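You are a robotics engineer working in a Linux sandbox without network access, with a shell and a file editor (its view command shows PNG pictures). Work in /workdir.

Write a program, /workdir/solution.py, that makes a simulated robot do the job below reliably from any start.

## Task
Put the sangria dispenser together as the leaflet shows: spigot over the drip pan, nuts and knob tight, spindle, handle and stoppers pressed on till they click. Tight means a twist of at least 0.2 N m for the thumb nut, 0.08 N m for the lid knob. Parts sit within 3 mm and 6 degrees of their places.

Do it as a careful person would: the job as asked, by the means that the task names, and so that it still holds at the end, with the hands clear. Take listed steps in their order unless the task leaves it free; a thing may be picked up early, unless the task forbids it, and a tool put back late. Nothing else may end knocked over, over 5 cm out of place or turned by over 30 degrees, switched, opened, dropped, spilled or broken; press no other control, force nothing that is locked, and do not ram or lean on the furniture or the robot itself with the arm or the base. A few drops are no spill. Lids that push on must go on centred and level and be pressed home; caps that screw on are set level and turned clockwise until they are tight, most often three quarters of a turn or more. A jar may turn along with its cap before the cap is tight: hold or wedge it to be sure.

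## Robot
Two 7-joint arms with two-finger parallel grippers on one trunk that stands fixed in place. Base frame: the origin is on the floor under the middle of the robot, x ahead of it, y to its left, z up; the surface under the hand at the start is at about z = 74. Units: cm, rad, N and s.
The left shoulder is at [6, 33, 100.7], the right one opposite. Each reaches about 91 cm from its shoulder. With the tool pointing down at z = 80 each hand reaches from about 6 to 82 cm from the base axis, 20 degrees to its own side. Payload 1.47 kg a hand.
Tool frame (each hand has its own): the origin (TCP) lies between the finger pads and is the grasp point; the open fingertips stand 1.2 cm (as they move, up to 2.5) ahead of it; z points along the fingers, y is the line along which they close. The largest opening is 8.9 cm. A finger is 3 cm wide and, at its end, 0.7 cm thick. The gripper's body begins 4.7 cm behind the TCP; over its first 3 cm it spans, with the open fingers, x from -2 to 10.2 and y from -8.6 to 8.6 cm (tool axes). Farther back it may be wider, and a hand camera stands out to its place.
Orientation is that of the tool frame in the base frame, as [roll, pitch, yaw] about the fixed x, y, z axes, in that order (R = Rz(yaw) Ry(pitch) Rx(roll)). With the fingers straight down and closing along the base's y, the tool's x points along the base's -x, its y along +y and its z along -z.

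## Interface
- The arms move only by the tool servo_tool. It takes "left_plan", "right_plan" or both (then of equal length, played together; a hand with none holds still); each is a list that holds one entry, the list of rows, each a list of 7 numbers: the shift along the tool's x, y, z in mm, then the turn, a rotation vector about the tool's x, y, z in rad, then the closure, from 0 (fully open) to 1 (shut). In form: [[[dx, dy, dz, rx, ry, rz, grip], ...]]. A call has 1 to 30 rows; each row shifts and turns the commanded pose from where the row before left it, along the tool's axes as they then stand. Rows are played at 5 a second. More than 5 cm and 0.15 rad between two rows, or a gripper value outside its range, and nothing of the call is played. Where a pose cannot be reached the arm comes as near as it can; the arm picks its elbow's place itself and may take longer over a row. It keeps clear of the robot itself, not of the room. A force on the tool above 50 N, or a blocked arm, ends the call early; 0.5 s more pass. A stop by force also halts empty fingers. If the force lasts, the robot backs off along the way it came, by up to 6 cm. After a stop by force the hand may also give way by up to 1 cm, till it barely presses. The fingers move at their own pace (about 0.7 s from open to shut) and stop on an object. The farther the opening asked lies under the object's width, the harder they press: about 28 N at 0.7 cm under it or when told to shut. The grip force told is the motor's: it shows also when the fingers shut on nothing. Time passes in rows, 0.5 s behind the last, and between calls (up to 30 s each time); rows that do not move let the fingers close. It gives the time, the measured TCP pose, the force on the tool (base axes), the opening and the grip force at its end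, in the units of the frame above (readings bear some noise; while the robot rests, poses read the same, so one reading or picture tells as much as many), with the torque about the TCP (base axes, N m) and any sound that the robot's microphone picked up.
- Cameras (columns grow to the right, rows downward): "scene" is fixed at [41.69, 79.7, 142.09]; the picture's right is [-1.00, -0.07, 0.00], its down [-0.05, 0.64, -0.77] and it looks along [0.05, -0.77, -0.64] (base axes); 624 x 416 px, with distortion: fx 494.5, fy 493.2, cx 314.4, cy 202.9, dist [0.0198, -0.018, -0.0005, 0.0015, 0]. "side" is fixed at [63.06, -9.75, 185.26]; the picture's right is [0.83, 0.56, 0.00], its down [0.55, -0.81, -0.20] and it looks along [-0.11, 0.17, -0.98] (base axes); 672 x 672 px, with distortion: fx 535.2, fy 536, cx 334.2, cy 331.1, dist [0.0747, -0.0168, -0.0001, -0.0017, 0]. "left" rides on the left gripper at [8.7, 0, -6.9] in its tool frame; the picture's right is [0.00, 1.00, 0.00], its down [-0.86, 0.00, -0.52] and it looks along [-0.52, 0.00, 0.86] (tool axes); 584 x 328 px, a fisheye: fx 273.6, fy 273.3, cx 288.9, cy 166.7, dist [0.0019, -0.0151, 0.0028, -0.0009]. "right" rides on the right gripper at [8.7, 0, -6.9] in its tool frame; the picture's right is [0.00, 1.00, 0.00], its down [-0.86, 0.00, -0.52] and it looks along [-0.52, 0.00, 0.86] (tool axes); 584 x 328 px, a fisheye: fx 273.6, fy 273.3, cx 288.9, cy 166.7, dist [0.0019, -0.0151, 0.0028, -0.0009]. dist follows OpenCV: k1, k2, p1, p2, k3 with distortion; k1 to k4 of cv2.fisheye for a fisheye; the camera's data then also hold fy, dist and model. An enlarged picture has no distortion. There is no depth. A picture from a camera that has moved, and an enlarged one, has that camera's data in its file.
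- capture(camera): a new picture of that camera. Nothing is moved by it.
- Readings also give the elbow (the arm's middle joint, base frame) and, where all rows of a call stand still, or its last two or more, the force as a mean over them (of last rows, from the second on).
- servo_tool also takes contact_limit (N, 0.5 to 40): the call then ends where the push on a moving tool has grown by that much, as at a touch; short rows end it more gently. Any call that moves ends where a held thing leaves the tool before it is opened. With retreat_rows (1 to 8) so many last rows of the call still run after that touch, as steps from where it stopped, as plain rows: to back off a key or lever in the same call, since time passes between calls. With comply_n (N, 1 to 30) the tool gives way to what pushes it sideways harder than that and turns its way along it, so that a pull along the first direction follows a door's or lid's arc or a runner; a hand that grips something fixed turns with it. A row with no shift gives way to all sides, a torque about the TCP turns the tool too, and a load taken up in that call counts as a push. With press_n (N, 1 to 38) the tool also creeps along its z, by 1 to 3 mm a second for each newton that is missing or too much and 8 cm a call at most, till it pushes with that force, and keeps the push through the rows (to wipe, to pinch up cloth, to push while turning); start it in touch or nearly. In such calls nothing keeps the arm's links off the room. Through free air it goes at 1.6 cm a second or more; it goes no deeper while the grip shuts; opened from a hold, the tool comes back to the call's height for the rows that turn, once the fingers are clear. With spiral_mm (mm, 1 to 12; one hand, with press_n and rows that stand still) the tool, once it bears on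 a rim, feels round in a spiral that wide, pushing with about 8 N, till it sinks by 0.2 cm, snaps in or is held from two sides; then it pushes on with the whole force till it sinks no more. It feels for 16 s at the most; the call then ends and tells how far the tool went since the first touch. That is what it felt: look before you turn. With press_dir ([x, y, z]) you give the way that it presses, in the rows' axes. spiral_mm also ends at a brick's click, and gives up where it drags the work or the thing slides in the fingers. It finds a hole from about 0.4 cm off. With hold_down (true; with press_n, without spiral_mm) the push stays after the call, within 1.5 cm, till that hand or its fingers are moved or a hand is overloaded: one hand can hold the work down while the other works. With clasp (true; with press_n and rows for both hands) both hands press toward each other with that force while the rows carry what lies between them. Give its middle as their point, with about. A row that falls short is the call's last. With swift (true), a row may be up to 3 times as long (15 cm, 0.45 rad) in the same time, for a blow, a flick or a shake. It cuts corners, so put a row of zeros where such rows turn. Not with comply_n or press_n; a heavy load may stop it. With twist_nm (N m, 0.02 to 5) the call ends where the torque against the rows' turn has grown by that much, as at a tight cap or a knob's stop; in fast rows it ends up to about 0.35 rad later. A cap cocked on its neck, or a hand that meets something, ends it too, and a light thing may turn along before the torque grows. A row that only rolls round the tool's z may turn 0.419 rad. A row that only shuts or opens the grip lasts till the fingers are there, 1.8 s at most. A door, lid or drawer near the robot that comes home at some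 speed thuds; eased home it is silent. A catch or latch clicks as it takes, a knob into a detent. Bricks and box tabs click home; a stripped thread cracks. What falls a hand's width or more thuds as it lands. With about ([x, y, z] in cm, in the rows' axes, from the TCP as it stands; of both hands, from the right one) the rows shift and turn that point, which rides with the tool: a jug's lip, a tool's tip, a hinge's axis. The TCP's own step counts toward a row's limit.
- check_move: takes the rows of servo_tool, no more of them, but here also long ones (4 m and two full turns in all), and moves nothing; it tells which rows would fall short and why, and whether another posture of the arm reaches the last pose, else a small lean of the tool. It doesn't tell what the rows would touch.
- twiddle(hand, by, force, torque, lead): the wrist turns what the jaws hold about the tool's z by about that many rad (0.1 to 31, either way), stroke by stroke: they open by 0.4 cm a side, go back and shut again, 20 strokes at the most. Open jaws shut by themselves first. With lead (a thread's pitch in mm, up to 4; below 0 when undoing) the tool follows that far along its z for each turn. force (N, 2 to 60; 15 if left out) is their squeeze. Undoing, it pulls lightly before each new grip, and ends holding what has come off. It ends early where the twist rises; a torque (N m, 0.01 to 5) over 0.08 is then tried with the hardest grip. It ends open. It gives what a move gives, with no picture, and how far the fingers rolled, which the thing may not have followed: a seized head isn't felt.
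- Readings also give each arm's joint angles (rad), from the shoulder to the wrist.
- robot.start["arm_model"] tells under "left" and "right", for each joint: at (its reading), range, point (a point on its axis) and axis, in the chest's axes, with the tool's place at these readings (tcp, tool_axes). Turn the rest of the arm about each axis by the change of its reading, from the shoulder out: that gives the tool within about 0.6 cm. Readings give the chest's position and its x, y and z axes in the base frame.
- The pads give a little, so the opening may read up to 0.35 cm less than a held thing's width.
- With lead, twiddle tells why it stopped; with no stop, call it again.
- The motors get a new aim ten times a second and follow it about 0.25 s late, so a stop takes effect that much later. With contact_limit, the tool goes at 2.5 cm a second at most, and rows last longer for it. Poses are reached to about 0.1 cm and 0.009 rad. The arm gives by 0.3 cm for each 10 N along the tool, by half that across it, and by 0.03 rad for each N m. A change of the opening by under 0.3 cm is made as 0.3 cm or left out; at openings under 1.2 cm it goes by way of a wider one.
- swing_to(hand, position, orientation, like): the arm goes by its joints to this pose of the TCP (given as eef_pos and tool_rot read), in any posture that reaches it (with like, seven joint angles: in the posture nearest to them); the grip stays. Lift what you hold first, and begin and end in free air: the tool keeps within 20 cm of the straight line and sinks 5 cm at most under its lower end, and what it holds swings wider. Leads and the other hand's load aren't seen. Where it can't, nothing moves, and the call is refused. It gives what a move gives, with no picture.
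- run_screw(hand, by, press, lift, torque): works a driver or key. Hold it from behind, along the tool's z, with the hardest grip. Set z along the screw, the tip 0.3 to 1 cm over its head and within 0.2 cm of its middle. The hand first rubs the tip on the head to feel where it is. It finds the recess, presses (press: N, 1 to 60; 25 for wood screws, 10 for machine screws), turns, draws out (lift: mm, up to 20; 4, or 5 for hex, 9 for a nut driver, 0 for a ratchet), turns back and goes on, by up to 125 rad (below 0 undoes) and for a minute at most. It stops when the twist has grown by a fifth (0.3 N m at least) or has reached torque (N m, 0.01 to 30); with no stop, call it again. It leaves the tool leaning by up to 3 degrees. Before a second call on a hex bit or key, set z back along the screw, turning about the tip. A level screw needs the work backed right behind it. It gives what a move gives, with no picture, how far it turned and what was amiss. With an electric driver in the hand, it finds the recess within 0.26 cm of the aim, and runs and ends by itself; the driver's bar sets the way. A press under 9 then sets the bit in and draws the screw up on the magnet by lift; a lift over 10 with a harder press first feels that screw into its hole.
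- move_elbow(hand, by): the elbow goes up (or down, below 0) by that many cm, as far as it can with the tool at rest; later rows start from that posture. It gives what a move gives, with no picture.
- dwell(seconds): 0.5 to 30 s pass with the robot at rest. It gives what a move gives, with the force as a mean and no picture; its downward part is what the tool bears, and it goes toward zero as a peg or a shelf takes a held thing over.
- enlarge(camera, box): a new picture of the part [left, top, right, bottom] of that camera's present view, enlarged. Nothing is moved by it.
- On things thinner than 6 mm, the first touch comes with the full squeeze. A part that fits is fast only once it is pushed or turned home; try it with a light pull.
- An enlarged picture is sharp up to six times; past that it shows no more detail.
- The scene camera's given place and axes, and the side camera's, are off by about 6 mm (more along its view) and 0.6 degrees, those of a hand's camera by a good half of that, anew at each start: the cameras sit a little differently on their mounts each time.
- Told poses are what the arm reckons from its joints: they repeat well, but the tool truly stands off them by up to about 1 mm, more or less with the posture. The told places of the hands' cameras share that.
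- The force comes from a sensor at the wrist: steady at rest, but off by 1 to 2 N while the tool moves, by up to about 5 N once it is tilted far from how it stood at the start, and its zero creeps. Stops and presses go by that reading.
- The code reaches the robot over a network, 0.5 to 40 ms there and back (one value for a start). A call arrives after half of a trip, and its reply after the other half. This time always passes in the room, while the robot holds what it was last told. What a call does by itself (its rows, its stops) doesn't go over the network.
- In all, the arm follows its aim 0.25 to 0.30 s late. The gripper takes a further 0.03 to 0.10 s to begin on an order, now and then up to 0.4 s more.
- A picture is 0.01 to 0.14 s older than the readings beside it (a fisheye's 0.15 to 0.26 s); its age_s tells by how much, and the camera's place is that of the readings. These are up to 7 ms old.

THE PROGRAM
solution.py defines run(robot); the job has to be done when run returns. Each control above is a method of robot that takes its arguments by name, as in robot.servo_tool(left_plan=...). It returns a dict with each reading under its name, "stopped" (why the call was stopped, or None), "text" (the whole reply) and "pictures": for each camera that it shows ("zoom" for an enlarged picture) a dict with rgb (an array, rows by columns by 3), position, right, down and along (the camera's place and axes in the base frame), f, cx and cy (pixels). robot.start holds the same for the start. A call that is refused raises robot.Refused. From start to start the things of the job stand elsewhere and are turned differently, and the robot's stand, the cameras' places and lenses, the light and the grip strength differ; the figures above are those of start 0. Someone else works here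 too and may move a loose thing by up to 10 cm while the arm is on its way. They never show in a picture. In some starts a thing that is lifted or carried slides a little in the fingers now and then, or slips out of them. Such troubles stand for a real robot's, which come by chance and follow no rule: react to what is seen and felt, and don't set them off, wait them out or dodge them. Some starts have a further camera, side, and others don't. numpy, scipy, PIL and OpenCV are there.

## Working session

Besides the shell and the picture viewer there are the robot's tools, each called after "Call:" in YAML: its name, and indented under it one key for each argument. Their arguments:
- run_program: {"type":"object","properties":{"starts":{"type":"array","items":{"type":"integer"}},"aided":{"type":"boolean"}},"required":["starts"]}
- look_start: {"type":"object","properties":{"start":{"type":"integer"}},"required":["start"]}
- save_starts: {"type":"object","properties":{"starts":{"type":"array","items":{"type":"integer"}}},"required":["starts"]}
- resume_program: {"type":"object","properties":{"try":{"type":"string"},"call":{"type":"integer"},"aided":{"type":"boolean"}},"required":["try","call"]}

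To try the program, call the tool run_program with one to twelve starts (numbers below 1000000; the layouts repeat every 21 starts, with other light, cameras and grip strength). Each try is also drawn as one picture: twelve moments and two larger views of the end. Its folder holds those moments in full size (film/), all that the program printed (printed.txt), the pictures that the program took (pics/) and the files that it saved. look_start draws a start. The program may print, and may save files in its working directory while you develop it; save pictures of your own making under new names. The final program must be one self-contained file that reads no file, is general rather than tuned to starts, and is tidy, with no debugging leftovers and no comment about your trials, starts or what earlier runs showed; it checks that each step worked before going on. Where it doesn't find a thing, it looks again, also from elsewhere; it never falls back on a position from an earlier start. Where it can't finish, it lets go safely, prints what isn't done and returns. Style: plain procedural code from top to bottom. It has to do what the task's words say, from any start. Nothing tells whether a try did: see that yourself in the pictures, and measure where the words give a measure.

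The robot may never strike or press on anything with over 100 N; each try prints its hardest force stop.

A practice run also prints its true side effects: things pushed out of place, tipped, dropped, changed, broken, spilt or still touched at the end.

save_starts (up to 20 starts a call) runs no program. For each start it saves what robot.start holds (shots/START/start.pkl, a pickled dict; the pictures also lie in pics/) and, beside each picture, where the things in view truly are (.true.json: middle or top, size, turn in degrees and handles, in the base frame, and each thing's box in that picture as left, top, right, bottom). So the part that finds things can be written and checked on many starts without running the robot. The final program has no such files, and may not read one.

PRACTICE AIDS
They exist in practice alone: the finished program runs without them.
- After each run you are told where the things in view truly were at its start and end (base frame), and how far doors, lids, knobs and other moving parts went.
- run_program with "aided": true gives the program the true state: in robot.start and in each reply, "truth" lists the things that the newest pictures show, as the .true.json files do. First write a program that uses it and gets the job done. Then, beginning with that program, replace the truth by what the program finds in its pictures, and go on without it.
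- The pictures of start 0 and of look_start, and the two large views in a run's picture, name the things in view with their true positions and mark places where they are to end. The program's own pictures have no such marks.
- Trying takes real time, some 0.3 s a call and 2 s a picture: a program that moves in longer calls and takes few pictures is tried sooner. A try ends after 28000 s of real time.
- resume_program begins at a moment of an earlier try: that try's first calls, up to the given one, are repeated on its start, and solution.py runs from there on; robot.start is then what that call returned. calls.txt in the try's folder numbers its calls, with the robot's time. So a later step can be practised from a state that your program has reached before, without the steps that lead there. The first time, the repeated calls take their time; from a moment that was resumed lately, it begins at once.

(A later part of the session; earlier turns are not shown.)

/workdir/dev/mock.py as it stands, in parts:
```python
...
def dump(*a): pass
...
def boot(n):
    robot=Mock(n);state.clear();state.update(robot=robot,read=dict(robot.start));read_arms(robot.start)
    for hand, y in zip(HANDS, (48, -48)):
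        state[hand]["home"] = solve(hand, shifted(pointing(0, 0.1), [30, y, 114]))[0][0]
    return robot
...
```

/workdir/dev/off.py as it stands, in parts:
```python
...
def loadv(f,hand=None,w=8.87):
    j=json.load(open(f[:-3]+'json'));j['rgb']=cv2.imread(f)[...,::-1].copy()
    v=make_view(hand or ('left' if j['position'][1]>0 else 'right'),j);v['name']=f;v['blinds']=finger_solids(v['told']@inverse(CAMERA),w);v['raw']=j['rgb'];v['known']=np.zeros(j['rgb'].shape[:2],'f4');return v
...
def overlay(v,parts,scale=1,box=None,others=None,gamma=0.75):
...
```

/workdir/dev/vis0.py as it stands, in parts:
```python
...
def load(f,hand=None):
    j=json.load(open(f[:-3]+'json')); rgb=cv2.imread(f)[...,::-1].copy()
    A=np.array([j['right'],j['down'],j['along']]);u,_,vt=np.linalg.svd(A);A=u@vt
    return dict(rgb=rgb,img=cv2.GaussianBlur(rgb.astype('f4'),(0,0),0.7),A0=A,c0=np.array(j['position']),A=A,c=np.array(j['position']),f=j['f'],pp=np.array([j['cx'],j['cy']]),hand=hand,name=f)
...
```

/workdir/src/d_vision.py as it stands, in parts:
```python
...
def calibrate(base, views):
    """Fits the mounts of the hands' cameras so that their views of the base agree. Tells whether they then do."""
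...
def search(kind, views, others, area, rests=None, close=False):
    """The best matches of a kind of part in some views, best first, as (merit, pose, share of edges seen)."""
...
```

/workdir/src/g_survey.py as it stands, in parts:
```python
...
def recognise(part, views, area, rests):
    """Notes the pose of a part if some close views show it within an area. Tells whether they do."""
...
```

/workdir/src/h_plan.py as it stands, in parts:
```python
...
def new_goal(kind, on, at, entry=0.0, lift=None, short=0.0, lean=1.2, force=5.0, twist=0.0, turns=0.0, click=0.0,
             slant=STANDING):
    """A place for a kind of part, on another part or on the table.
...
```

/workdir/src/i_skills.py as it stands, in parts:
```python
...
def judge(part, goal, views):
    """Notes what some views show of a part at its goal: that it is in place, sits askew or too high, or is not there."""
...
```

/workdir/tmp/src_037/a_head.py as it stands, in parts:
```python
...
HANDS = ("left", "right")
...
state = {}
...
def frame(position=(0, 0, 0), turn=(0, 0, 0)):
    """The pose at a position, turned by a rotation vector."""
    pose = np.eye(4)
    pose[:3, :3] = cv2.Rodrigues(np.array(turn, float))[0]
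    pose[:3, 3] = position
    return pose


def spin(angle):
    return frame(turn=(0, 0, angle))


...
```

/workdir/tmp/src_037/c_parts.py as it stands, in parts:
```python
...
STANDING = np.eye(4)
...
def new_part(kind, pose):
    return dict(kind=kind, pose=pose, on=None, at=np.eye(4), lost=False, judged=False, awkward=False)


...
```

View /workdir/tmp/g108.png

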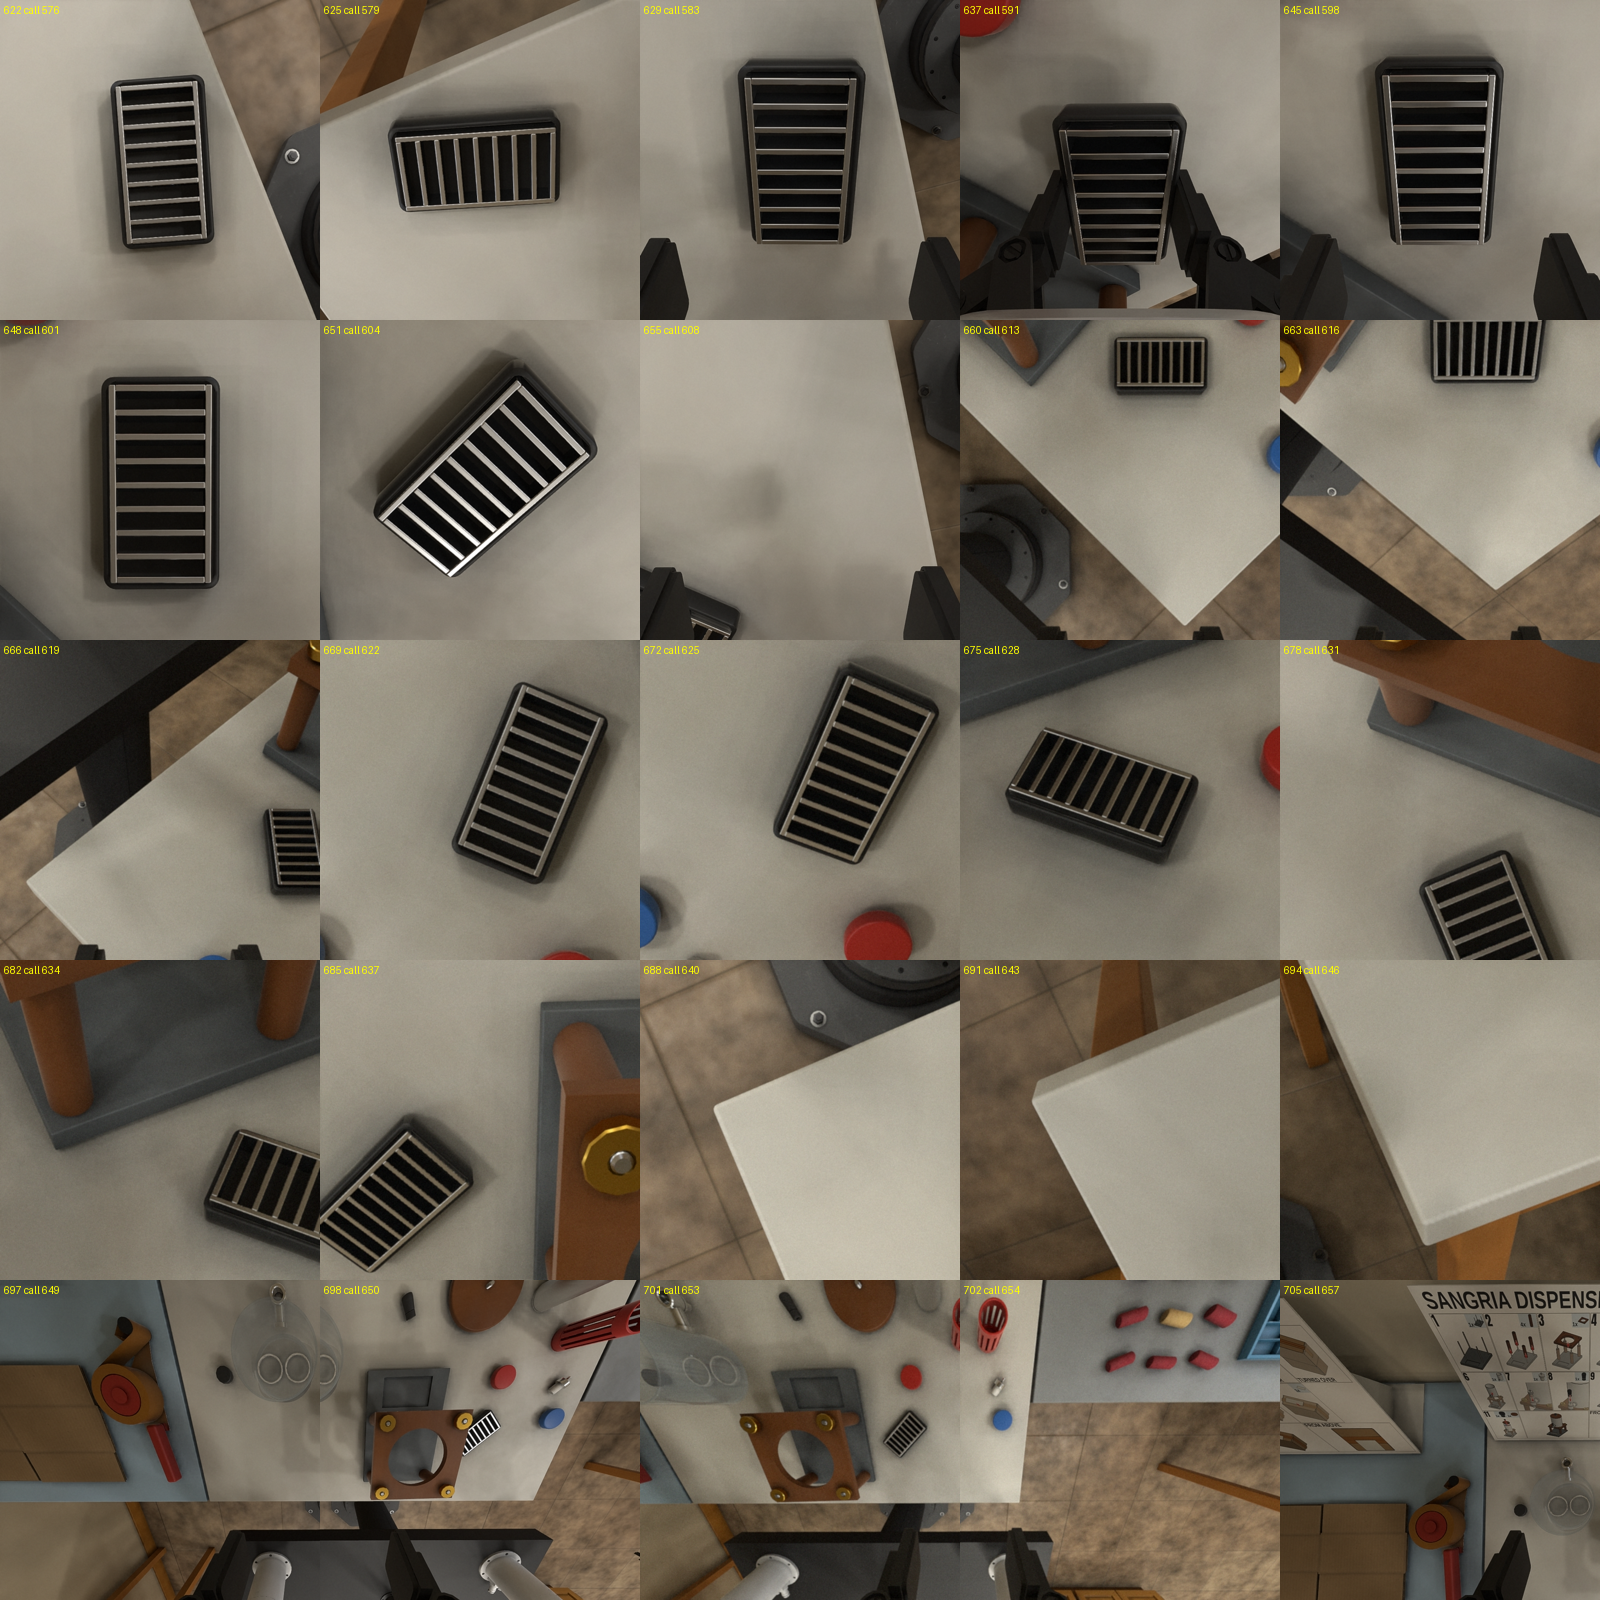

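```bash
cd /workdir && cat dev/off.py | head -9; sed -n '22,82p' src/g_survey.py; sed -n '131,163p' src/d_vision.py; sed -n '50,62p' src/c_parts.py; sed -n '124,127p;262,282p' src/i_skills.py; grep -n "def family" -A8 src/*.py; grep -n "def move_part" -A8 src/*.py;  grep -n "def with_grate" -A14 src/*.py; ls runs/037_start108/pics | grep png | sort -n | head -30 | tr '\n' ' '
```

```text
import pickle,time,glob,json,os,sys
import numpy as np
np.set_printoptions(precision=3,suppress=True,linewidth=200)
for f in sorted(glob.glob('/workdir/src/[a-y]_*.py')): exec(compile(open(f).read(),f,'exec'),globals())
def truth(n):
    out={}
    for f in glob.glob(f'/workdir/shots/{n%21}/pics/*.true.json'):
        for t in json.load(open(f))['things']: out[(t['name'],*t['centre'])]=t
    return list(out.values())
def overview(aside=0):
    """Views of the whole table, from high above it."""
    views = []
    for x, lean in ((46, 0.1), (55, 0.6)):
        for hand, y in zip(HANDS, (22 + aside, -22 + aside)):
            travel(hand, solve(hand, shifted(pointing(0, lean), [x, y, 118]))[0][0], alone=False)
            call("dwell", seconds=0.5)
            views += [snap(hand, [left, 0, left + 250, 250]) for left in (55, 275)]
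    return views


def find_fixture(kind, views, area):
    found = search(kind, views, state["parts"], area)
    if not found:
        raise Trouble(f"the {kind} is not to be seen")
    return new_part(kind, found[0][1])


def survey(aside):
    """Finds the table and the base, fits the cameras' mounts on the base, then finds the loose parts."""
    floor = (np.eye(4), slab(0, TABLE, 300, 300))
    state.update(parts=[], table=[], reserved=[], room=[floor, (np.eye(4), slab(TABLE, TABLE + 17, 300, 300))])
    views = overview(aside)
    state["table"] = [find_fixture("table", views, np.array([40, 85, -25, 25]))]
    table = state["table"][0]["pose"]
    for kind in ("leaflet", "base"):
        state["parts"].append(find_fixture(kind, views, table_area()))
    base = named("base")[0]
    for hand in HANDS:
        views += look_around(base["pose"][:3, 3] + 3 * UP, 12, 4, [hand], [base])
    if not calibrate(base, views):
        raise Trouble("the views of the base do not agree")
    base["pose"] = level(shifted(base["pose"], (TABLE - base["pose"][2, 3]) * UP))
    doubtful = []
    for kind in LOOSE:
        found = search(kind, views, known_parts(), table_area())
        part = new_part(kind, found[0][1] if found else np.eye(4))
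        part["lost"] = not found or found[0][0] < 0.2
        log("found", kind, [(np.round(f[1][:2, 3], 1).tolist(), round(float(f[0]), 2), round(f[2], 2)) for f in found[:3]])  # DEV
        state["parts"].append(part)
        if part["lost"] or found[0][0] < 0.45 or abs(part["pose"][2, 2]) < 0.9:
            doubtful.append(part)
    state["room"] = [floor, (table, slab(0, 150, 20, 300, x=53))]
    state["room"] += [(table, slab(0, high, 33, 50, y=side * far))
                      for side in (-1, 1) for high, far in ((3.5, 97), (10, 103))]
    for part in doubtful:
        locate(part, views)


def find_parts():
    """Surveys the table, and again from elsewhere if something is not found."""
    for aside in (0, 7):
        try:
            return survey(aside)
        except Trouble as trouble:
            print(f"Looking again: {trouble}.")
            for hand in HANDS:
                state[hand]["mount"] = np.zeros(6)
                park(hand)
    return survey(-7)

def calibrate(base, views):
    """Fits the mounts of the hands' cameras so that their views of the base agree. Tells whether they then do."""
    prior = np.diag(np.array([1, 1, 0.1, 0.001, 0.001, 1] + 2 * [0.4, 0.4, 0.5, 0.007, 0.007, 0.007]) ** -2.0)
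    for reach in (0.8, 0.4, 0.2):
        pivot, blocks, hands = frame(base["pose"][:3, 3]), [], []
        for view in views:
            pose, quality = fit([base], [view], [], [reach, reach, reach, 0.005, 0.005, 0.03 * reach])
            points, ways = shown_edges([base], view, [])
            if quality > 0.5 and len(points) > 150:
                pixels, normals = edge_normals(view, points, ways)
                fitted = project(view, apply(pose @ inverse(base["pose"]), points))
                mounts = [-edge_slopes(view, points, normals, camera(view)) * (hand == view["hand"]) for hand in HANDS]
                moved = ((fitted - pixels) * normals).sum(1)
                block = np.column_stack([edge_slopes(view, points, normals, pivot), *mounts, moved])
                blocks.append(block * np.linalg.norm((view["told"] - pivot)[:3, 3]) / view["f"] / len(points) ** 0.5)
                hands.append(view["hand"])
        if min(map(hands.count, HANDS)) < 2:
            return False
        total = np.r_[0, 0, base["pose"][2, 3] - TABLE, rotvec(base["pose"] @ inverse(level(base["pose"]))),
                      state["left"]["mount"], state["right"]["mount"]]
        misses = np.zeros(len(blocks))
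        for _ in range(4):
            rows = np.vstack([block / np.hypot(0.02, miss / 3) for block, miss in zip(blocks, misses)])
            step = np.linalg.solve(rows[:, :-1].T @ rows[:, :-1] + prior, rows[:, :-1].T @ rows[:, -1] - prior @ total)
            misses = np.array([np.linalg.norm(block @ np.r_[step, -1]) for block in blocks])
        base["pose"] = pivot @ frame(step[:3], step[3:6]) @ inverse(pivot) @ base["pose"]
        state["left"]["mount"], state["right"]["mount"] = (total + step)[6:].reshape(2, 6)
    log("calib", base["pose"][:3, 3], state["left"]["mount"], state["right"]["mount"], misses)  # DEV
    return np.percentile(misses, 70) < 0.15


# ---------------------------------------------------------------- finding parts on the table

    "ice tube": dict(solids=[disc(0, 12.2, 2.2, 1.9)], colour="steel", fold=0, rests=TUBE_RESTS),
    "pan": dict(solids=[slab(0.3, 1.6, 2.8, 5.0, 0.6)], marks=[slab(0, 1.6, 2.55, 4.75, 0.35)],
                bulk=[slab(0, 0.3, 2.6, 4.8, 0.4)], colour="black", fold=2),
    "nut": dict(solids=[disc(0, 0.42, 0.8, 0.41), disc(0.42, 1.34, 1.38, 0.44)], colour="brass", fold=0,
                rests=[STANDING, lying(1.34, 1.38), inverted(1.34)]),
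    "knob": dict(solids=[disc(0, 1.85, 1.07), disc(1.85, 2.85, 1.58)], colour="black", fold=0,
                 rests=[STANDING, lying(2.85, 1.03, 0.27), inverted(2.85)]),
    "grate": dict(solids=[slab(0, 1.6, 2.4, 4.6)],
                  marks=[slab(0, 1.6, 2.1, 0.405, y=1.1125 * (i - 3.5)) for i in range(8)], colour="steel", fold=2),
    "handle": dict(solids=[disc(0, 1.03, 0.88), disc(1.03, 3.65, 0.9, flare=0.16)], colour="black", fold=0,
                   rests=[lying(3.65, 0.88, 0.05), STANDING, inverted(3.65)]),
    "jar": dict(solids=[disc(2.4, 4.46, 1.4, 0.86, x=SPIGOT_X), disc(4.46, 4.6, 1.4, 1.0, x=SPIGOT_X, flare=-0.14)],
                marks=[disc(0, 16, 6.2), disc(0, 16, 5.7), disc(0, 0.8, 6.2), slab(0, 3.4, 1.2, 0.8, x=8.0)]
def height_over(part, goal):
    return (part["pose"] - goal_pose(goal))[2, 3]


def mount(part, goal):
    """Notes that a part is in its place."""
    move_part(part, goal_pose(goal))
    part.update(on=goal["on"], at=goal["at"])
    goal["part"] = part


def dismount(part):
    """Notes that a part is out of its place again, so that its step is taken anew."""
    goal = next(goal for goal in state["steps"] if goal["part"] is part)
    part["on"], goal["part"], goal["done"] = None, None, False


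def keep_grate(hand):
    """Notes that the fingers hold only the grate, and finds the pan that has slipped off it."""
    pan, grate = carried(hand)
    dismount(grate)
    state[hand]["held"].update(part=grate, pose=inverse(tool_pose(hand)) @ grate["pose"], origins=[])
    locate(pan)


src/f_move.py:34:def family(part):
src/f_move.py-35-    """A part and all that is mounted on it."""
src/f_move.py-36-    return [part] + [member for child in state["parts"] if child["on"] is part for member in family(child)]
src/f_move.py-37-
src/f_move.py-38-
src/f_move.py-39-def with_grate(part):
src/f_move.py-40-    """Whether a part is the pan with the grate in it. If that pan slips away, the fingers close only a little."""
src/f_move.py-41-    return part["kind"] == "pan" and len(family(part)) > 1
src/f_move.py-42-
src/f_move.py:48:def move_part(part, pose):
src/f_move.py-49-    change = pose @ inverse(part["pose"])
src/f_move.py-50-    for member in family(part):
src/f_move.py-51-        member["pose"] = change @ member["pose"]
src/f_move.py-52-
src/f_move.py-53-
src/f_move.py-54-def carried(hand):
src/f_move.py-55-    return family(state[hand]["held"]["part"]) if state[hand]["held"] else []
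src/f_move.py-56-
src/f_move.py:39:def with_grate(part):
src/f_move.py-40-    """Whether a part is the pan with the grate in it. If that pan slips away, the fingers close only a little."""
src/f_move.py-41-    return part["kind"] == "pan" and len(family(part)) > 1
src/f_move.py-42-
src/f_move.py-43-
src/f_move.py-44-def without(parts, left_out):
src/f_move.py-45-    return [part for part in parts if not any(part is one for one in left_out)]
src/f_move.py-46-
src/f_move.py-47-
src/f_move.py-48-def move_part(part, pose):
src/f_move.py-49-    change = pose @ inverse(part["pose"])
src/f_move.py-50-    for member in family(part):
src/f_move.py-51-        member["pose"] = change @ member["pose"]
src/f_move.py-52-
src/f_move.py-53-
000_left.png 000_right.png 000_scene.png 000_side.png 004_zoom.png 005_zoom.png 009_zoom.png 010_zoom.png 013_zoom.png 014_zoom.png 018_zoom.png 019_zoom.png 024_zoom.png 028_zoom.png 031_zoom.png 035_zoom.png 040_zoom.png 043_zoom.png 047_zoom.png 050_zoom.png 054_zoom.png 057_zoom.png 061_zoom.png 064_zoom.png 070_zoom.png 080_zoom.png 081_zoom.png 092_zoom.png 093_zoom.png 099_zoom.png 
```

```bash
cd /workdir && export OMP_NUM_THREADS=1 OPENBLAS_NUM_THREADS=1 && cat > tmp/r108.py <<'E'
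exec(open('dev/mock.py').read())
VERBOSE=True
boot(108)
R='runs/037_start108/pics/%03d_zoom.png'
state.update(parts=[],table=[],reserved=[],room=[],steps=[])
hs=['left']*2+['right']*2+['left']*2+['right']*2+['left']*4+['right']*4
vs=[loadv(R%n,h) for n,h in zip((4,5,9,10,13,14,18,19,24,28,31,35,40,43,47,50),hs)]
base=new_part('base',search('base',vs[:8],[],np.array([35,65,-10,20]))[0][1])
print(calibrate(base,vs))
def V(*n): return [loadv(R%k,'right') for k in n]
pan=new_part('pan',frame((34.9,-19.2,74),(0,0,np.radians(-108)))); grate=new_part('grate',np.eye(4))
state['parts']=[pan]
print(recognise(pan,V(597,600),np.array([32,38,-22,-16]),[STANDING]))
pickle.dump((state['left']['mount'],state['right']['mount'],pan['pose']),open('tmp/r108.pkl','wb'))
state['parts']=[pan,grate]
p0=pan['pose'].copy()
goal=new_goal("grate", pan, frame((0, 0, 0.4)), entry=1.2, short=0.5, force=3)
for ns in ((622,625),(622,),(625,),(629,)):
    pan['pose']=p0.copy(); print('---',ns); judge(grate,goal,V(*ns)); print(grate['lost'],grate['on'] is not None)
    if ns==(622,625): cv2.imwrite('tmp/o108.png',np.hstack([overlay(v,[pan,grate],1.3) for v in V(*ns)]))
pan['pose']=frame((47.6,-12,74),(0,0,np.radians(-45)))@spin(0)
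for a in (0,90):
  for ns in ((648,651),(669,672)):
    grate['on']=None; pan['pose']=frame((47.6,-12,74),(0,0,np.radians(-45+a))); print('---',a,ns)
    try: judge(grate,goal,V(*ns)); print(grate['lost'],grate['on'] is not None)
    except Trouble as e: print(e)
E
time python tmp/r108.py; grep -h " check grate" runs/03[05]_start*/log.txt | awk '{print $(NF-2),$(NF-1),$NF}' | tr '\n' ';'; echo; grep -h " check pan" runs/03[05]_start*/log.txt | awk '{print $(NF-2),$(NF-1),$NF}' | tr '\n' ';'
```

```text
calib [48.431  5.544 73.941] [ 0.065  0.211 -0.357 -0.004 -0.002  0.003] [-0.185  0.054  0.068  0.002 -0.007  0.   ] [0.022 0.043 0.012 0.022 0.018 0.017 0.042 0.01  0.018 0.033 0.02  0.018]
True
match pan [ 35.186 -19.608  74.   ] [-0.  0.  1.] 0.59 0.54 189
match pan [ 35.331 -19.177  74.   ] [-0. -0.  1.] 0.45 0.54 185
confirm pan True [ 35.186 -19.608  74.   ] [-0.  0.  1.]
True
--- (622, 625)
refit pan 0.59 True [0.053 0.117 0.   ] [ 0. -0. -0.]
refit grate 0.78 True [-0.255 -0.099 -0.455] [ 0.002  0.028 -0.004]
check grate 0.78 -0.45467704582573276 0.027229625716560697
True False
--- (622,)
refit pan 0.73 True [0.3   0.036 0.   ] [ 0.    -0.     0.002]
refit grate 0.98 True [-0.166 -0.104 -0.357] [-0.002 -0.004 -0.003]
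check grate 0.98 -0.35713196067877107 0.004842584935719523
False True
--- (625,)
refit pan 0.54 True [0.041 0.077 0.   ] [ 0.    -0.    -0.005]
refit grate 0.9 True [-0.417 -0.098 -0.521] [-0.011 -0.025  0.003]
check grate 0.9 -0.5205380959374963 0.027695991467755213
True False
--- (629,)
refit pan 0.57 True [-0.057  0.242  0.   ] [-0.    -0.    -0.001]
refit grate 0.96 True [ 0.239  0.016 -0.472] [-0.011 -0.002 -0.003]
check grate 0.96 -0.47150443770661354 0.01008852061867193
True False
--- 0 (648, 651)
refit pan 0.25 False [-0.142  0.004 -0.   ] [-0.    -0.     0.003]
the pan is not where it was
--- 0 (669, 672)
refit pan 0.27 False [-0.168  0.162  0.   ] [-0.     0.    -0.004]
the pan is not where it was
--- 90 (648, 651)
refit pan 0.53 True [ 0.268  0.366 -0.   ] [-0.    -0.    -0.002]
refit grate 0.7 True [ 0.286 -0.242 -0.216] [ 0.035 -0.01   0.001]
check grate 0.7 -0.21618383045236556 0.03219552139458458
False True
--- 90 (669, 672)
refit pan 0.6 True [ 0.052 -0.131 -0.   ] [-0.     0.     0.002]
refit grate 0.69 True [ 0.009 -0.227 -0.533] [-0.021 -0.041  0.002]
check grate 0.69 -0.5325735021134079 0.04368014926877002
True False
0.950 0.021 0.002;0.890 -0.092 0.007;0.780 -0.138 0.011;0.770 -0.046 0.005;0.870 -0.018 0.008;0.770 0.002 0.007;0.770 -0.069 0.022;0.750 0.014 0.039;0.940 -0.102 0.008;0.880 -0.127 0.006;0.920 0.022 0.005;0.920 -0.080 0.004;0.970 -0.137 0.002;0.950 -0.026 0.004;0.850 -0.179 0.011;0.880 0.024 0.019;0.880 -0.000 0.012;0.910 -0.053 0.009;0.750 0.052 0.055;0.890 0.005 0.008;0.870 -0.190 0.009;0.890 -0.199 0.003;0.880 0.033 0.005;0.880 -0.008 0.004;0.840 0.018 0.003;0.930 0.030 0.007;0.920 0.031 0.010;0.910 -0.528 0.068;0.840 0.015 0.021;0.900 0.031 0.030;0.870 -0.050 0.004;0.870 -0.013 0.005;0.890 -0.175 0.007;0.800 -0.047 0.021;0.850 -0.016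 0.010;0.730 -0.193 0.063;0.960 -0.005 0.003;0.940 -0.017 0.004;0.840 -0.047 0.002;0.920 -0.136 0.003;0.750 0.075 0.014;0.870 -0.036 0.018;0.790 -0.210 0.040;0.820 -0.070 0.016;0.840 -0.081 0.010;0.920 -0.092 0.003;0.860 -0.059 0.007;
0.800 0.015 0.028;0.690 -0.051 0.013;0.750 0.053 0.010;0.740 -0.138 0.014;0.780 -0.104 0.023;0.830 -0.071 0.019;0.820 -0.080 0.014;0.720 -0.148 0.004;0.810 -0.080 0.011;0.860 -0.006 0.008;0.770 -0.190 0.021;0.830 0.002 0.016;0.780 -0.000 0.012;0.650 -0.452 0.014;0.690 -0.075 0.092;0.750 -0.121 0.022;0.850 -0.221 0.008;0.760 -0.123 0.024;0.780 -0.035 0.036;0.800 -0.033 0.008;0.780 -0.025 0.019;0.800 0.038 0.099;0.740 -0.170 0.016;0.760 -0.058 0.012;0.820 -0.095 0.007;
real	0m9.791s
user	0m9.154s
sys	0m0.474s
```

```bash
cd /workdir; nproc; for d in runs/037_start* runs/036* runs/034* runs/033* runs/032* runs/031*; do echo $d $(stat -c '%y' $d/solution.py 2>/dev/null| cut -c12-19) $(stat -c '%y' $d/film.png 2>/dev/null | cut -c12-19) $(grep -h " STEP " $d/log.txt 2>/dev/null | sed -n '1p;$p' | awk '{print $NF}' | tr '\n' ' '); done; for d in runs/035_start*; do echo $d $(grep -h "STEP " $d/log.txt | sed -n '1p;$p' | awk '{print $(NF-1), $NF}' | tr '\n' ' '); done
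```

```text
2
runs/037_start103 02:36:16 00:00:00
runs/037_start104 02:35:10 00:00:00
runs/037_start105 02:34:00 00:00:00
runs/037_start106 02:35:07 00:00:00
runs/037_start107 02:35:12 00:00:00
runs/037_start108 02:35:05 00:00:00
runs/037_start109 02:33:59 00:00:00
runs/037_start110 02:36:22 00:00:00
runs/037_start111 02:34:00 00:00:00
runs/037_start112 02:36:19 00:00:00
runs/037_start113 02:36:21 00:00:00
runs/037_start114 02:33:59 00:00:00
runs/036_start102 01:31:07 00:00:00 02:08:35 02:08:35
runs/034_start86 00:04:19 00:00:00
runs/033_start86 23:59:33 00:00:00
runs/032_start86 23:49:49 00:00:00
runs/031_start87 23:35:29 00:00:00
runs/035_start100 56 00:25:27 140 01:15:17
runs/035_start101 59 00:26:04 134 01:14:17
runs/035_start102 58 00:24:20 144 01:16:10
runs/035_start91 57 00:24:50 139 01:20:16
runs/035_start92 58 00:23:40 116 01:09:56
runs/035_start93 60 00:24:01 117 01:10:49
runs/035_start94 58 00:24:50 136 01:11:41
runs/035_start95 61 00:24:35 124 01:12:06
runs/035_start96 57 00:26:00 115 01:09:36
runs/035_start97 58 00:25:05 148 01:22:03
runs/035_start98 61 00:25:13 128 01:14:06
runs/035_start99 58 00:25:46 135 01:16:17
```

View /workdir/tmp/o108.png

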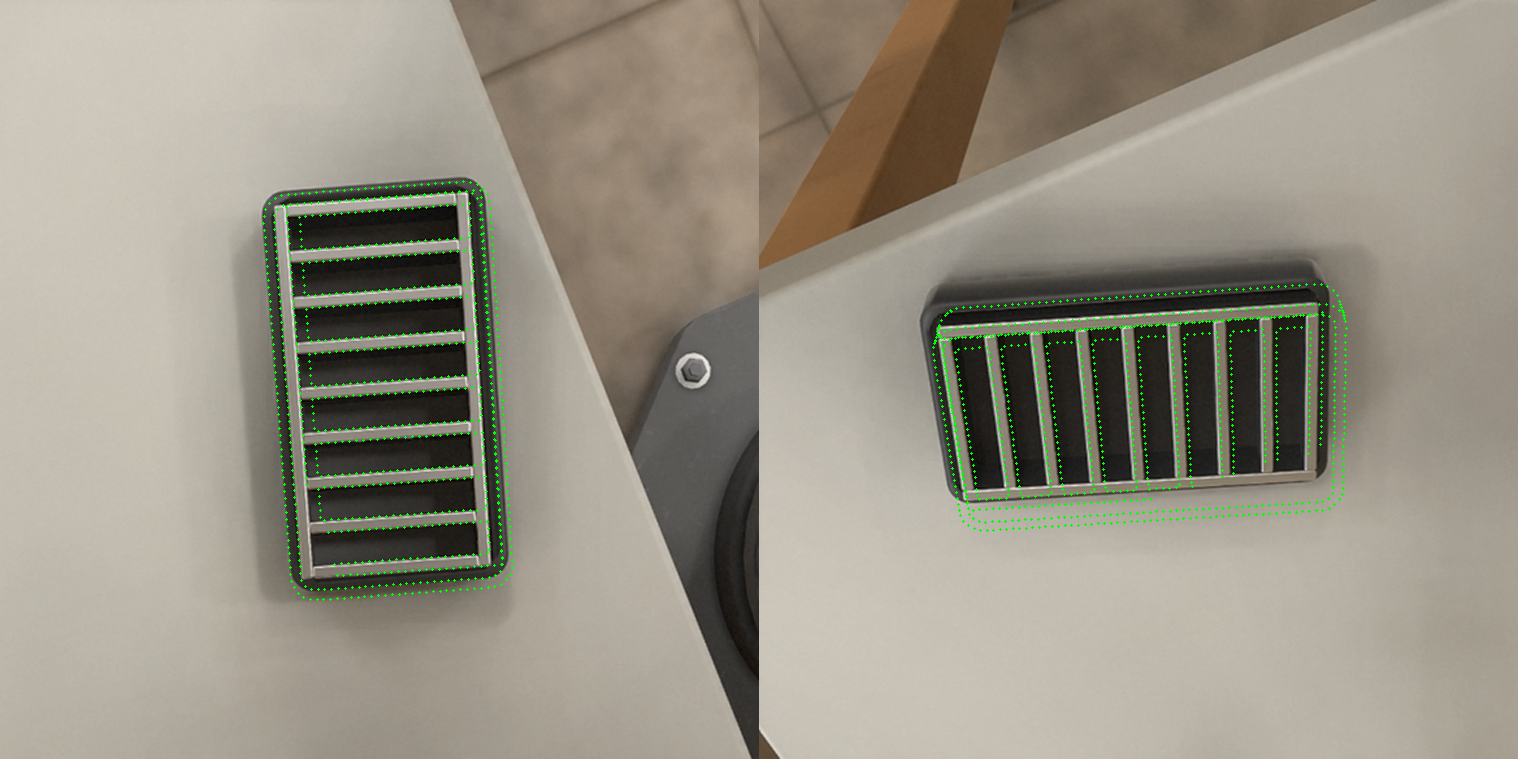

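```bash
cd /workdir && export OMP_NUM_THREADS=1 OPENBLAS_NUM_THREADS=1 && cat > tmp/r108b.py <<'E'
exec(open('dev/mock.py').read())
import itertools
boot(108)
R='runs/037_start108/pics/%03d_zoom.png'
state.update(parts=[],table=[],reserved=[],room=[],steps=[])
state['left']['mount'],state['right']['mount'],_=pickle.load(open('tmp/r108.pkl','rb'))
for n in (24,28,31,35,40,43,47,50,597,600,622,625,629,648,651): j=json.load(open(R[:-3]%n+'json'));print(n,j['position'],j['f'],j['cx'],j['cy'],j['age_s'])
VERBOSE=True
pan=new_part('pan',frame((34.9,-19.2,74),(0,0,np.radians(-108+90)))); grate=new_part('grate',np.eye(4))
state['parts']=[pan,grate]
goal=new_goal("grate", pan, frame((0, 0, 0.4)), entry=1.2, short=0.5, force=3)
for p0,ns in ((frame((34.9,-19.2,74),(0,0,np.radians(-18))),(622,625)),(frame((47.6,-12,74),(0,0,np.radians(45))),(648,651)),(frame((47.6,-12,74),(0,0,np.radians(45))),(669,672))):
  for hs in itertools.product(HANDS,HANDS):
    grate['on']=None; pan['pose']=p0.copy(); print('---',ns,hs)
    try: judge(grate,goal,[loadv(R%n,h) for n,h in zip(ns,hs)]); print('lost',grate['lost'],'mounted',grate['on'] is not None)
    except Trouble as e: print(e)
E
python tmp/r108b.py; sed -n '1,8p;54,123p' src/i_skills.py;  sed -n '200,261p' src/i_skills.py; grep -n "def narrow" -A5 src/*.py; sed -n '557,596p' runs/037_start108/calls.txt | tr '\n' ';'
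```

```text
24 [44.73, 7.31, 118.71] 941.7 295.4 505.8 0.21
28 [65.46, -1.32, 114.97] 942.4 291.6 501.7 0.214
31 [58.14, 27.68, 111.41] 940.2 291.4 509.4 0.212
35 [41.99, -11.04, 114.97] 941.0 291.6 505.4 0.188
40 [50.64, 1.18, 118.77] 938.7 291.4 513.1 0.231
43 [42.06, 21.94, 115.03] 941.0 287.5 505.6 0.235
47 [39.65, -16.59, 111.52] 941.0 291.6 505.4 0.237
50 [30.98, 5.57, 115.0] 940.2 291.4 509.4 0.254
597 [37.67, -16.59, 107.92] 1251.7 291.2 568.4 0.212
600 [40.52, -31.93, 104.99] 1230.0 286.2 559.2 0.21
622 [36.58, -15.61, 111.49] 1087.3 296.0 532.3 0.195
625 [20.61, -13.3, 108.15] 1088.3 286.8 532.9 0.186
629 [32.28, -27.62, 91.31] 671.0 291.5 339.8 0.188
648 [45.25, -9.61, 107.91] 1228.8 291.2 564.0 0.196
651 [61.61, -12.12, 104.99] 1253.0 291.5 563.6 0.189
--- (622, 625) ('left', 'left')
refit pan 0.64 True [ 0.041 -0.1   -0.   ] [-0.    -0.    -0.006]
refit grate 0.84 True [ 0.068  0.07  -0.1  ] [-0.001  0.019 -0.009]
check grate 0.84 -0.0996219720326792 0.01802706753276555
lost False mounted True
--- (622, 625) ('left', 'right')
refit pan 0.58 True [-0.236 -0.181  0.   ] [ 0.     0.    -0.005]
refit grate 0.64 True [ 0.021 -0.191 -0.482] [ 0.012  0.027 -0.007]
check grate 0.64 -0.48247616610127864 0.02938840410801609
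lost True mounted False
--- (622, 625) ('right', 'left')
refit pan 0.66 True [ 0.114 -0.15  -0.   ] [ 0.    0.   -0.01]
refit grate 0.77 True [ 0.145  0.104 -0.25 ] [ 0.024 -0.021 -0.002]
check grate 0.77 -0.25010755273517304 0.029621353985181773
lost False mounted True
--- (622, 625) ('right', 'right')
refit pan 0.54 True [ 0.343 -0.304  0.   ] [ 0.    -0.    -0.009]
refit grate 0.75 True [-0.459 -0.    -0.405] [-0.005 -0.017  0.   ]
check grate 0.75 -0.40486724417795017 0.017557095507743693
lost True mounted False
--- (648, 651) ('left', 'left')
refit pan 0.7 True [ 0.067 -0.065  0.   ] [-0.     0.    -0.002]
refit grate 0.89 True [-0.032  0.029 -0.07 ] [-0.001 -0.001 -0.002]
check grate 0.89 -0.07007314582300239 0.001730834262300883
lost False mounted True
--- (648, 651) ('left', 'right')
refit pan 0.55 True [ 0.071 -0.094  0.   ] [ 0.     0.    -0.003]
refit grate 0.75 True [0.012 0.055 0.05 ] [-0.025 -0.036  0.001]
check grate 0.75 0.05043027438721026 0.043400911577654536
lost False mounted True
--- (648, 651) ('right', 'left')
refit pan 0.57 True [ 0.138 -0.144 -0.   ] [ 0.    -0.    -0.002]
refit grate 0.76 True [ 0.381  0.236 -0.202] [ 0.011  0.012 -0.   ]
check grate 0.76 -0.20211256583939985 0.016512538084314795
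lost False mounted True
--- (648, 651) ('right', 'right')
refit pan 0.49 True [ 0.369  0.48  -0.   ] [-0.     0.     0.002]
refit grate 0.64 True [ 0.019 -0.38   0.112] [-0.008  0.086 -0.016]
check grate 0.64 0.11203414828246139 0.06668948093891053
lost False mounted True
--- (669, 672) ('left', 'left')
refit pan 0.7 True [0.593 0.225 0.   ] [ 0.    -0.    -0.001]
refit grate 0.72 True [-0.256 -0.249  0.59 ] [-0.006 -0.002 -0.005]
check grate 0.72 0.5899754343931107 0.005229162587008519
lost False mounted False
--- (669, 672) ('left', 'right')
refit pan 0.59 True [0.214 0.128 0.   ] [ 0.     0.    -0.004]
refit grate 0.67 True [0.362 0.197 0.406] [ 0.017  0.025 -0.001]
check grate 0.67 0.4055030654972285 0.029890987935443432
lost False mounted False
--- (669, 672) ('right', 'left')
refit pan 0.52 True [ 0.548  0.332 -0.   ] [-0.  0.  0.]
refit grate 0.78 True [-0.016  0.013  0.144] [-0.019 -0.023 -0.004]
check grate 0.78 0.14419456348245774 0.03006546592928865
lost False mounted True
--- (669, 672) ('right', 'right')
refit pan 0.6 True [ 0.052 -0.131 -0.   ] [-0.     0.     0.002]
refit grate 0.87 True [ 0.014  0.118 -0.019] [ 0.004 -0.    -0.004]
check grate 0.87 -0.019069004139780077 0.004098216884344694
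lost False mounted True


# ---------------------------------------------------------------- taking and placing

SEEN = 0.3  # the share of a part's edges that a picture has to show
TRAY = ("pan", "grate")  # these have play in their places and may sit at a slant


def grab(job):
    """Looks at a loose part once more and grips it."""
    hand, part = job["hand"], job["part"]
    set_opening(hand, job["width"] + job["spare"])
    travel(hand, job["joints"])
    part["lost"] = not refit_loose(part, look_at(hand, part))
    if part["lost"]:
        raise Trouble(f"the {part['kind']} is not where it was")
    top = family(part)[-1]
    tool = (part["pose"] if top is part else top["pose"] @ inverse(top["at"])) @ job["pose"]
    touched = move(hand, backed(tool, 5), backed(tool, 1.4), step=1, contact_limit=4)
    for aside in () if touched else 0.08 * np.array([0, 1, -1, 2, -2, 3, -3, 4, -4] if job["slot"] else [0, 3, -3]):
        centre(hand, [0, 0, 1.4], apply(tool, [0, aside, 0]))
        move(hand, shifted(tool_pose(hand), 1.4 * tool[:3, 2]), step=0.3, contact_limit=4)
        if (inverse(tool) @ tool_pose(hand))[2, 3] > -0.25:
            set_opening(hand, 0)
            break
        log("caught", (inverse(tool) @ tool_pose(hand))[:3, 3])  # DEV
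    log("take", part["kind"], hand, touched, reading(hand, "width"), job["width"], (inverse(tool) @ tool_pose(hand))[:3, 3])  # DEV
    excess = reading(hand, "width") + 0.05 - job["width"]
    if abs(excess) > job["play"] or with_grate(part) and excess < -0.06:
        part["lost"] = True
        set_opening(hand, job["width"] + job["spare"])
        move(hand, backed(tool, BACK))
        raise Trouble(f"the fingers missed the {part['kind']}")
    pose = inverse(tool_pose(hand)) @ part["pose"]
    pose[1, 3] -= apply(pose, job["pose"][:3, 3])[1]
    state[hand]["held"] = dict(part=part, pose=pose, width=float(reading(hand, "width")), origins=[part["pose"]],
                               slack=0.35 if job["slot"] else 0.9)


def loosen(hand):
    """Opens the fingers a little from what they hold."""
    held, state[hand]["held"] = state[hand]["held"], None
    set_opening(hand, held["width"] + held["slack"] if held else reading(hand, "width") + 0.9)


def let_go(hand):
    """Opens the fingers and withdraws them, as far as the arm reaches."""
    loosen(hand)
    move(hand, backed(tool_pose(hand), 2), backed(tool_pose(hand), BACK), may_fall_short=True)


def aim(hand, goal):
    """Sees whether the held part has slid or turned in the fingers, and where the part that is to take it stands.

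    One view tells distances poorly, so along the line of sight the part is taken to have slid only downward.
    """
    held, tool = state[hand]["held"], tool_pose(hand)
    part, views = held["part"], look_at(hand, held["part"])
    jaws = frame(tool[:3, 3], (0, 0, np.arctan2(-tool[0, 1], tool[1, 1])))
    height, enough = part["pose"][2, 3], SEEN
    depth = part_points(family(part))[:, 2].max() - apply(tool, [0, 0, tip(held["width"])])[2]
    for slide in np.arange(0, np.clip(depth - 0.3, 0.5, 3.5)):
        guess = (height - slide - part["pose"][2, 3]) * UP
        enough = max(enough, refit(part, views, [0.3, 0.1, 0.6, 0, 0, 0], jaws, enough, guess) + 0.06)
    refit(part, views, [0.3, 0.1, 0.5, 0.08, 0.1, 0.02], jaws, enough + 0.02)
    slid = (part["pose"] @ inverse(held["pose"]) - tool)[:3, 3]
    sight = unit(extent(part)[0] - camera(views[0])[:3, 3])
    weighted = sight * [1, 1, 0.02]
    move_part(part, shifted(part["pose"], -sight * (weighted @ slid) / (weighted @ sight + 0.05)))
    log("slid", (part["pose"] @ inverse(held["pose"]) - tool)[:3, 3], "sight", sight)  # DEV
    held["pose"] = inverse(tool) @ part["pose"]
    if goal["on"]:
        studied = goal["on"]["pose"]
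        refit_host(goal, views + [look(hand, goal_pose(goal)[:3, 3], 12)])
        if narrow(goal):
            move_part(goal["on"], level((studied + goal["on"]["pose"]) / 2))


def tuck(job):
    """Leads the held pan into its recess, a lower corner first: up to the end wall, then up to the outer wall.

    Tells whether it met both. It is left there at a slant, from which it drops in.
    """
    hand, goal = job["hand"], job["goal"]
    seat, grasp = goal_pose(goal), goal["slant"] @ job["turn"] @ inverse(state[hand]["held"]["pose"])
    end = np.sign(grasp[1, 3])
    dip = seat @ frame((0, 4.4 * end, 0), (-0.06 * end, 0, 0)) @ frame((0, -4.4 * end, 0)) @ inverse(seat)
    tool = shifted(dip @ seat @ grasp, -0.5 * end * seat[:3, 1])
    move(hand, shifted(tool, goal["lift"] * UP), shifted(tool, 1.3 * UP), step=1)
    touched = descend(hand, 1.9, 3)
    log("tuck", touched, (tool_pose(hand) - tool)[:3, 3], reading(hand, "wrist_force"))  # DEV
    if touched and (tool_pose(hand) - tool)[2, 3] < 0.55:
        move(hand, shifted(tool_pose(hand), 0.2 * UP))
        if feel_wall(hand, end * seat[:3, 1], 1.3):
            move(hand, shifted(inverse(dip) @ tool_pose(hand), -0.1 * end * seat[:3, 1]))
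            if feel_wall(hand, seat[:3, 0], 1.5):
                return True
    move(hand, shifted(tool_pose(hand), 1.5 * UP), shifted(seat @ grasp, goal["lift"] * UP), step=1)
    return False


def lower(job):
    """Lets the held part down to its goal, or else takes it up again. Tells whether it got there."""
    hand, part, goal = job["hand"], job["part"], job["goal"]
    heights = np.linspace(goal["lift"], goal["entry"] + 0.6, 2 + int(2 * (goal["lift"] - goal["entry"])))
    tools = way_down(hand, goal, job["tilt"], heights) @ job["turn"] @ inverse(state[hand]["held"]["pose"])
    move(hand, tools[0])
    touched = move(hand, *tools[1:], contact_limit=goal["force"])
    if touched and not goal["on"]:
        return True
    if not touched and feel_way(hand, part, goal, goal_pose(goal)[:3, 3] + heights[-1] * UP):
        return True
    rise = max(goal["entry"] + 0.6 - height_over(part, goal), 0)
    move(hand, shifted(tool_pose(hand), rise * UP), *tools[heights > height_over(part, goal) + rise][::-3], tools[0], step=1)
    return False


def arm_clear(job):
    """Whether the arm will keep clear of things at the goal, with the part as it now sits in the fingers."""
    hand, goal = job["hand"], job["goal"]
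    tools = way_down(hand, goal, 0, [goal["short"]]) @ job["turn"] @ inverse(state[hand]["held"]["pose"])
    room = gap(arm_balls(hand, solve(hand, tools, reading(hand, "joint angles"))[0]), obstacles(*carried(hand))).min()
    log("room", room)  # DEV
    return room > -0.7


def put(job):
    """Carries the held part to its goal and lets it down there."""
    hand, part, goal = job["hand"], job["part"], job["goal"]
    travel(hand, job["above"])
    for _ in range(3):
        aim(hand, goal)
        if not arm_clear(job):
            break
        if tuck(job) if tucked(goal) else lower(job):
            return
    goal["failed"].append(job)
    raise Trouble(f"the {part['kind']} does not go into its place")


src/h_plan.py:231:def narrow(goal):
src/h_plan.py-232-    return goal["force"] < 4
src/h_plan.py-233-
src/h_plan.py-234-
src/h_plan.py-235-def tucked(goal):
src/h_plan.py-236-    return goal["slant"][2, 2] < 1
557 913.0 s swing_to;558 914.1 s dwell;559 914.1 s enlarge;560 917.4 s servo_tool;561 918.1 s servo_tool;562 919.7 s servo_tool;563 921.2 s servo_tool;564 923.3 s servo_tool;565 924.8 s swing_to;566 925.9 s dwell;567 925.9 s enlarge;568 926.1 s enlarge;569 927.0 s servo_tool;570 928.5 s servo_tool;571 931.5 s servo_tool;572 932.5 s servo_tool;573 933.8 s servo_tool;574 935.3 s swing_to;575 936.3 s dwell;576 936.3 s enlarge;577 938.1 s swing_to;578 939.2 s dwell;579 939.2 s enlarge;580 942.0 s servo_tool;581 944.5 s swing_to;582 945.5 s dwell;583 945.5 s enlarge;584 948.8 s servo_tool;585 950.3 s servo_tool;586 952.0 s servo_tool;587 954.1 s servo_tool;588 956.0 s swing_to;589 956.8 s swing_to;590 957.8 s dwell;591 957.8 s enlarge;592 958.7 s servo_tool;593 960.7 s servo_tool;594 963.2 s servo_tool;595 964.2 s servo_tool;596 965.3 s servo_tool;
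```

```bash
cd /workdir && cmp solution.py runs/037_start114/solution.py && echo "same file as tested"; cat runs/037_start*/printed.txt | grep -c slipped; cat runs/037_start*/printed.txt | grep -c missed; grep -l "is assembled" runs/037_start*/printed.txt | wc -l
```

```text
same file as tested
5
8
11
```

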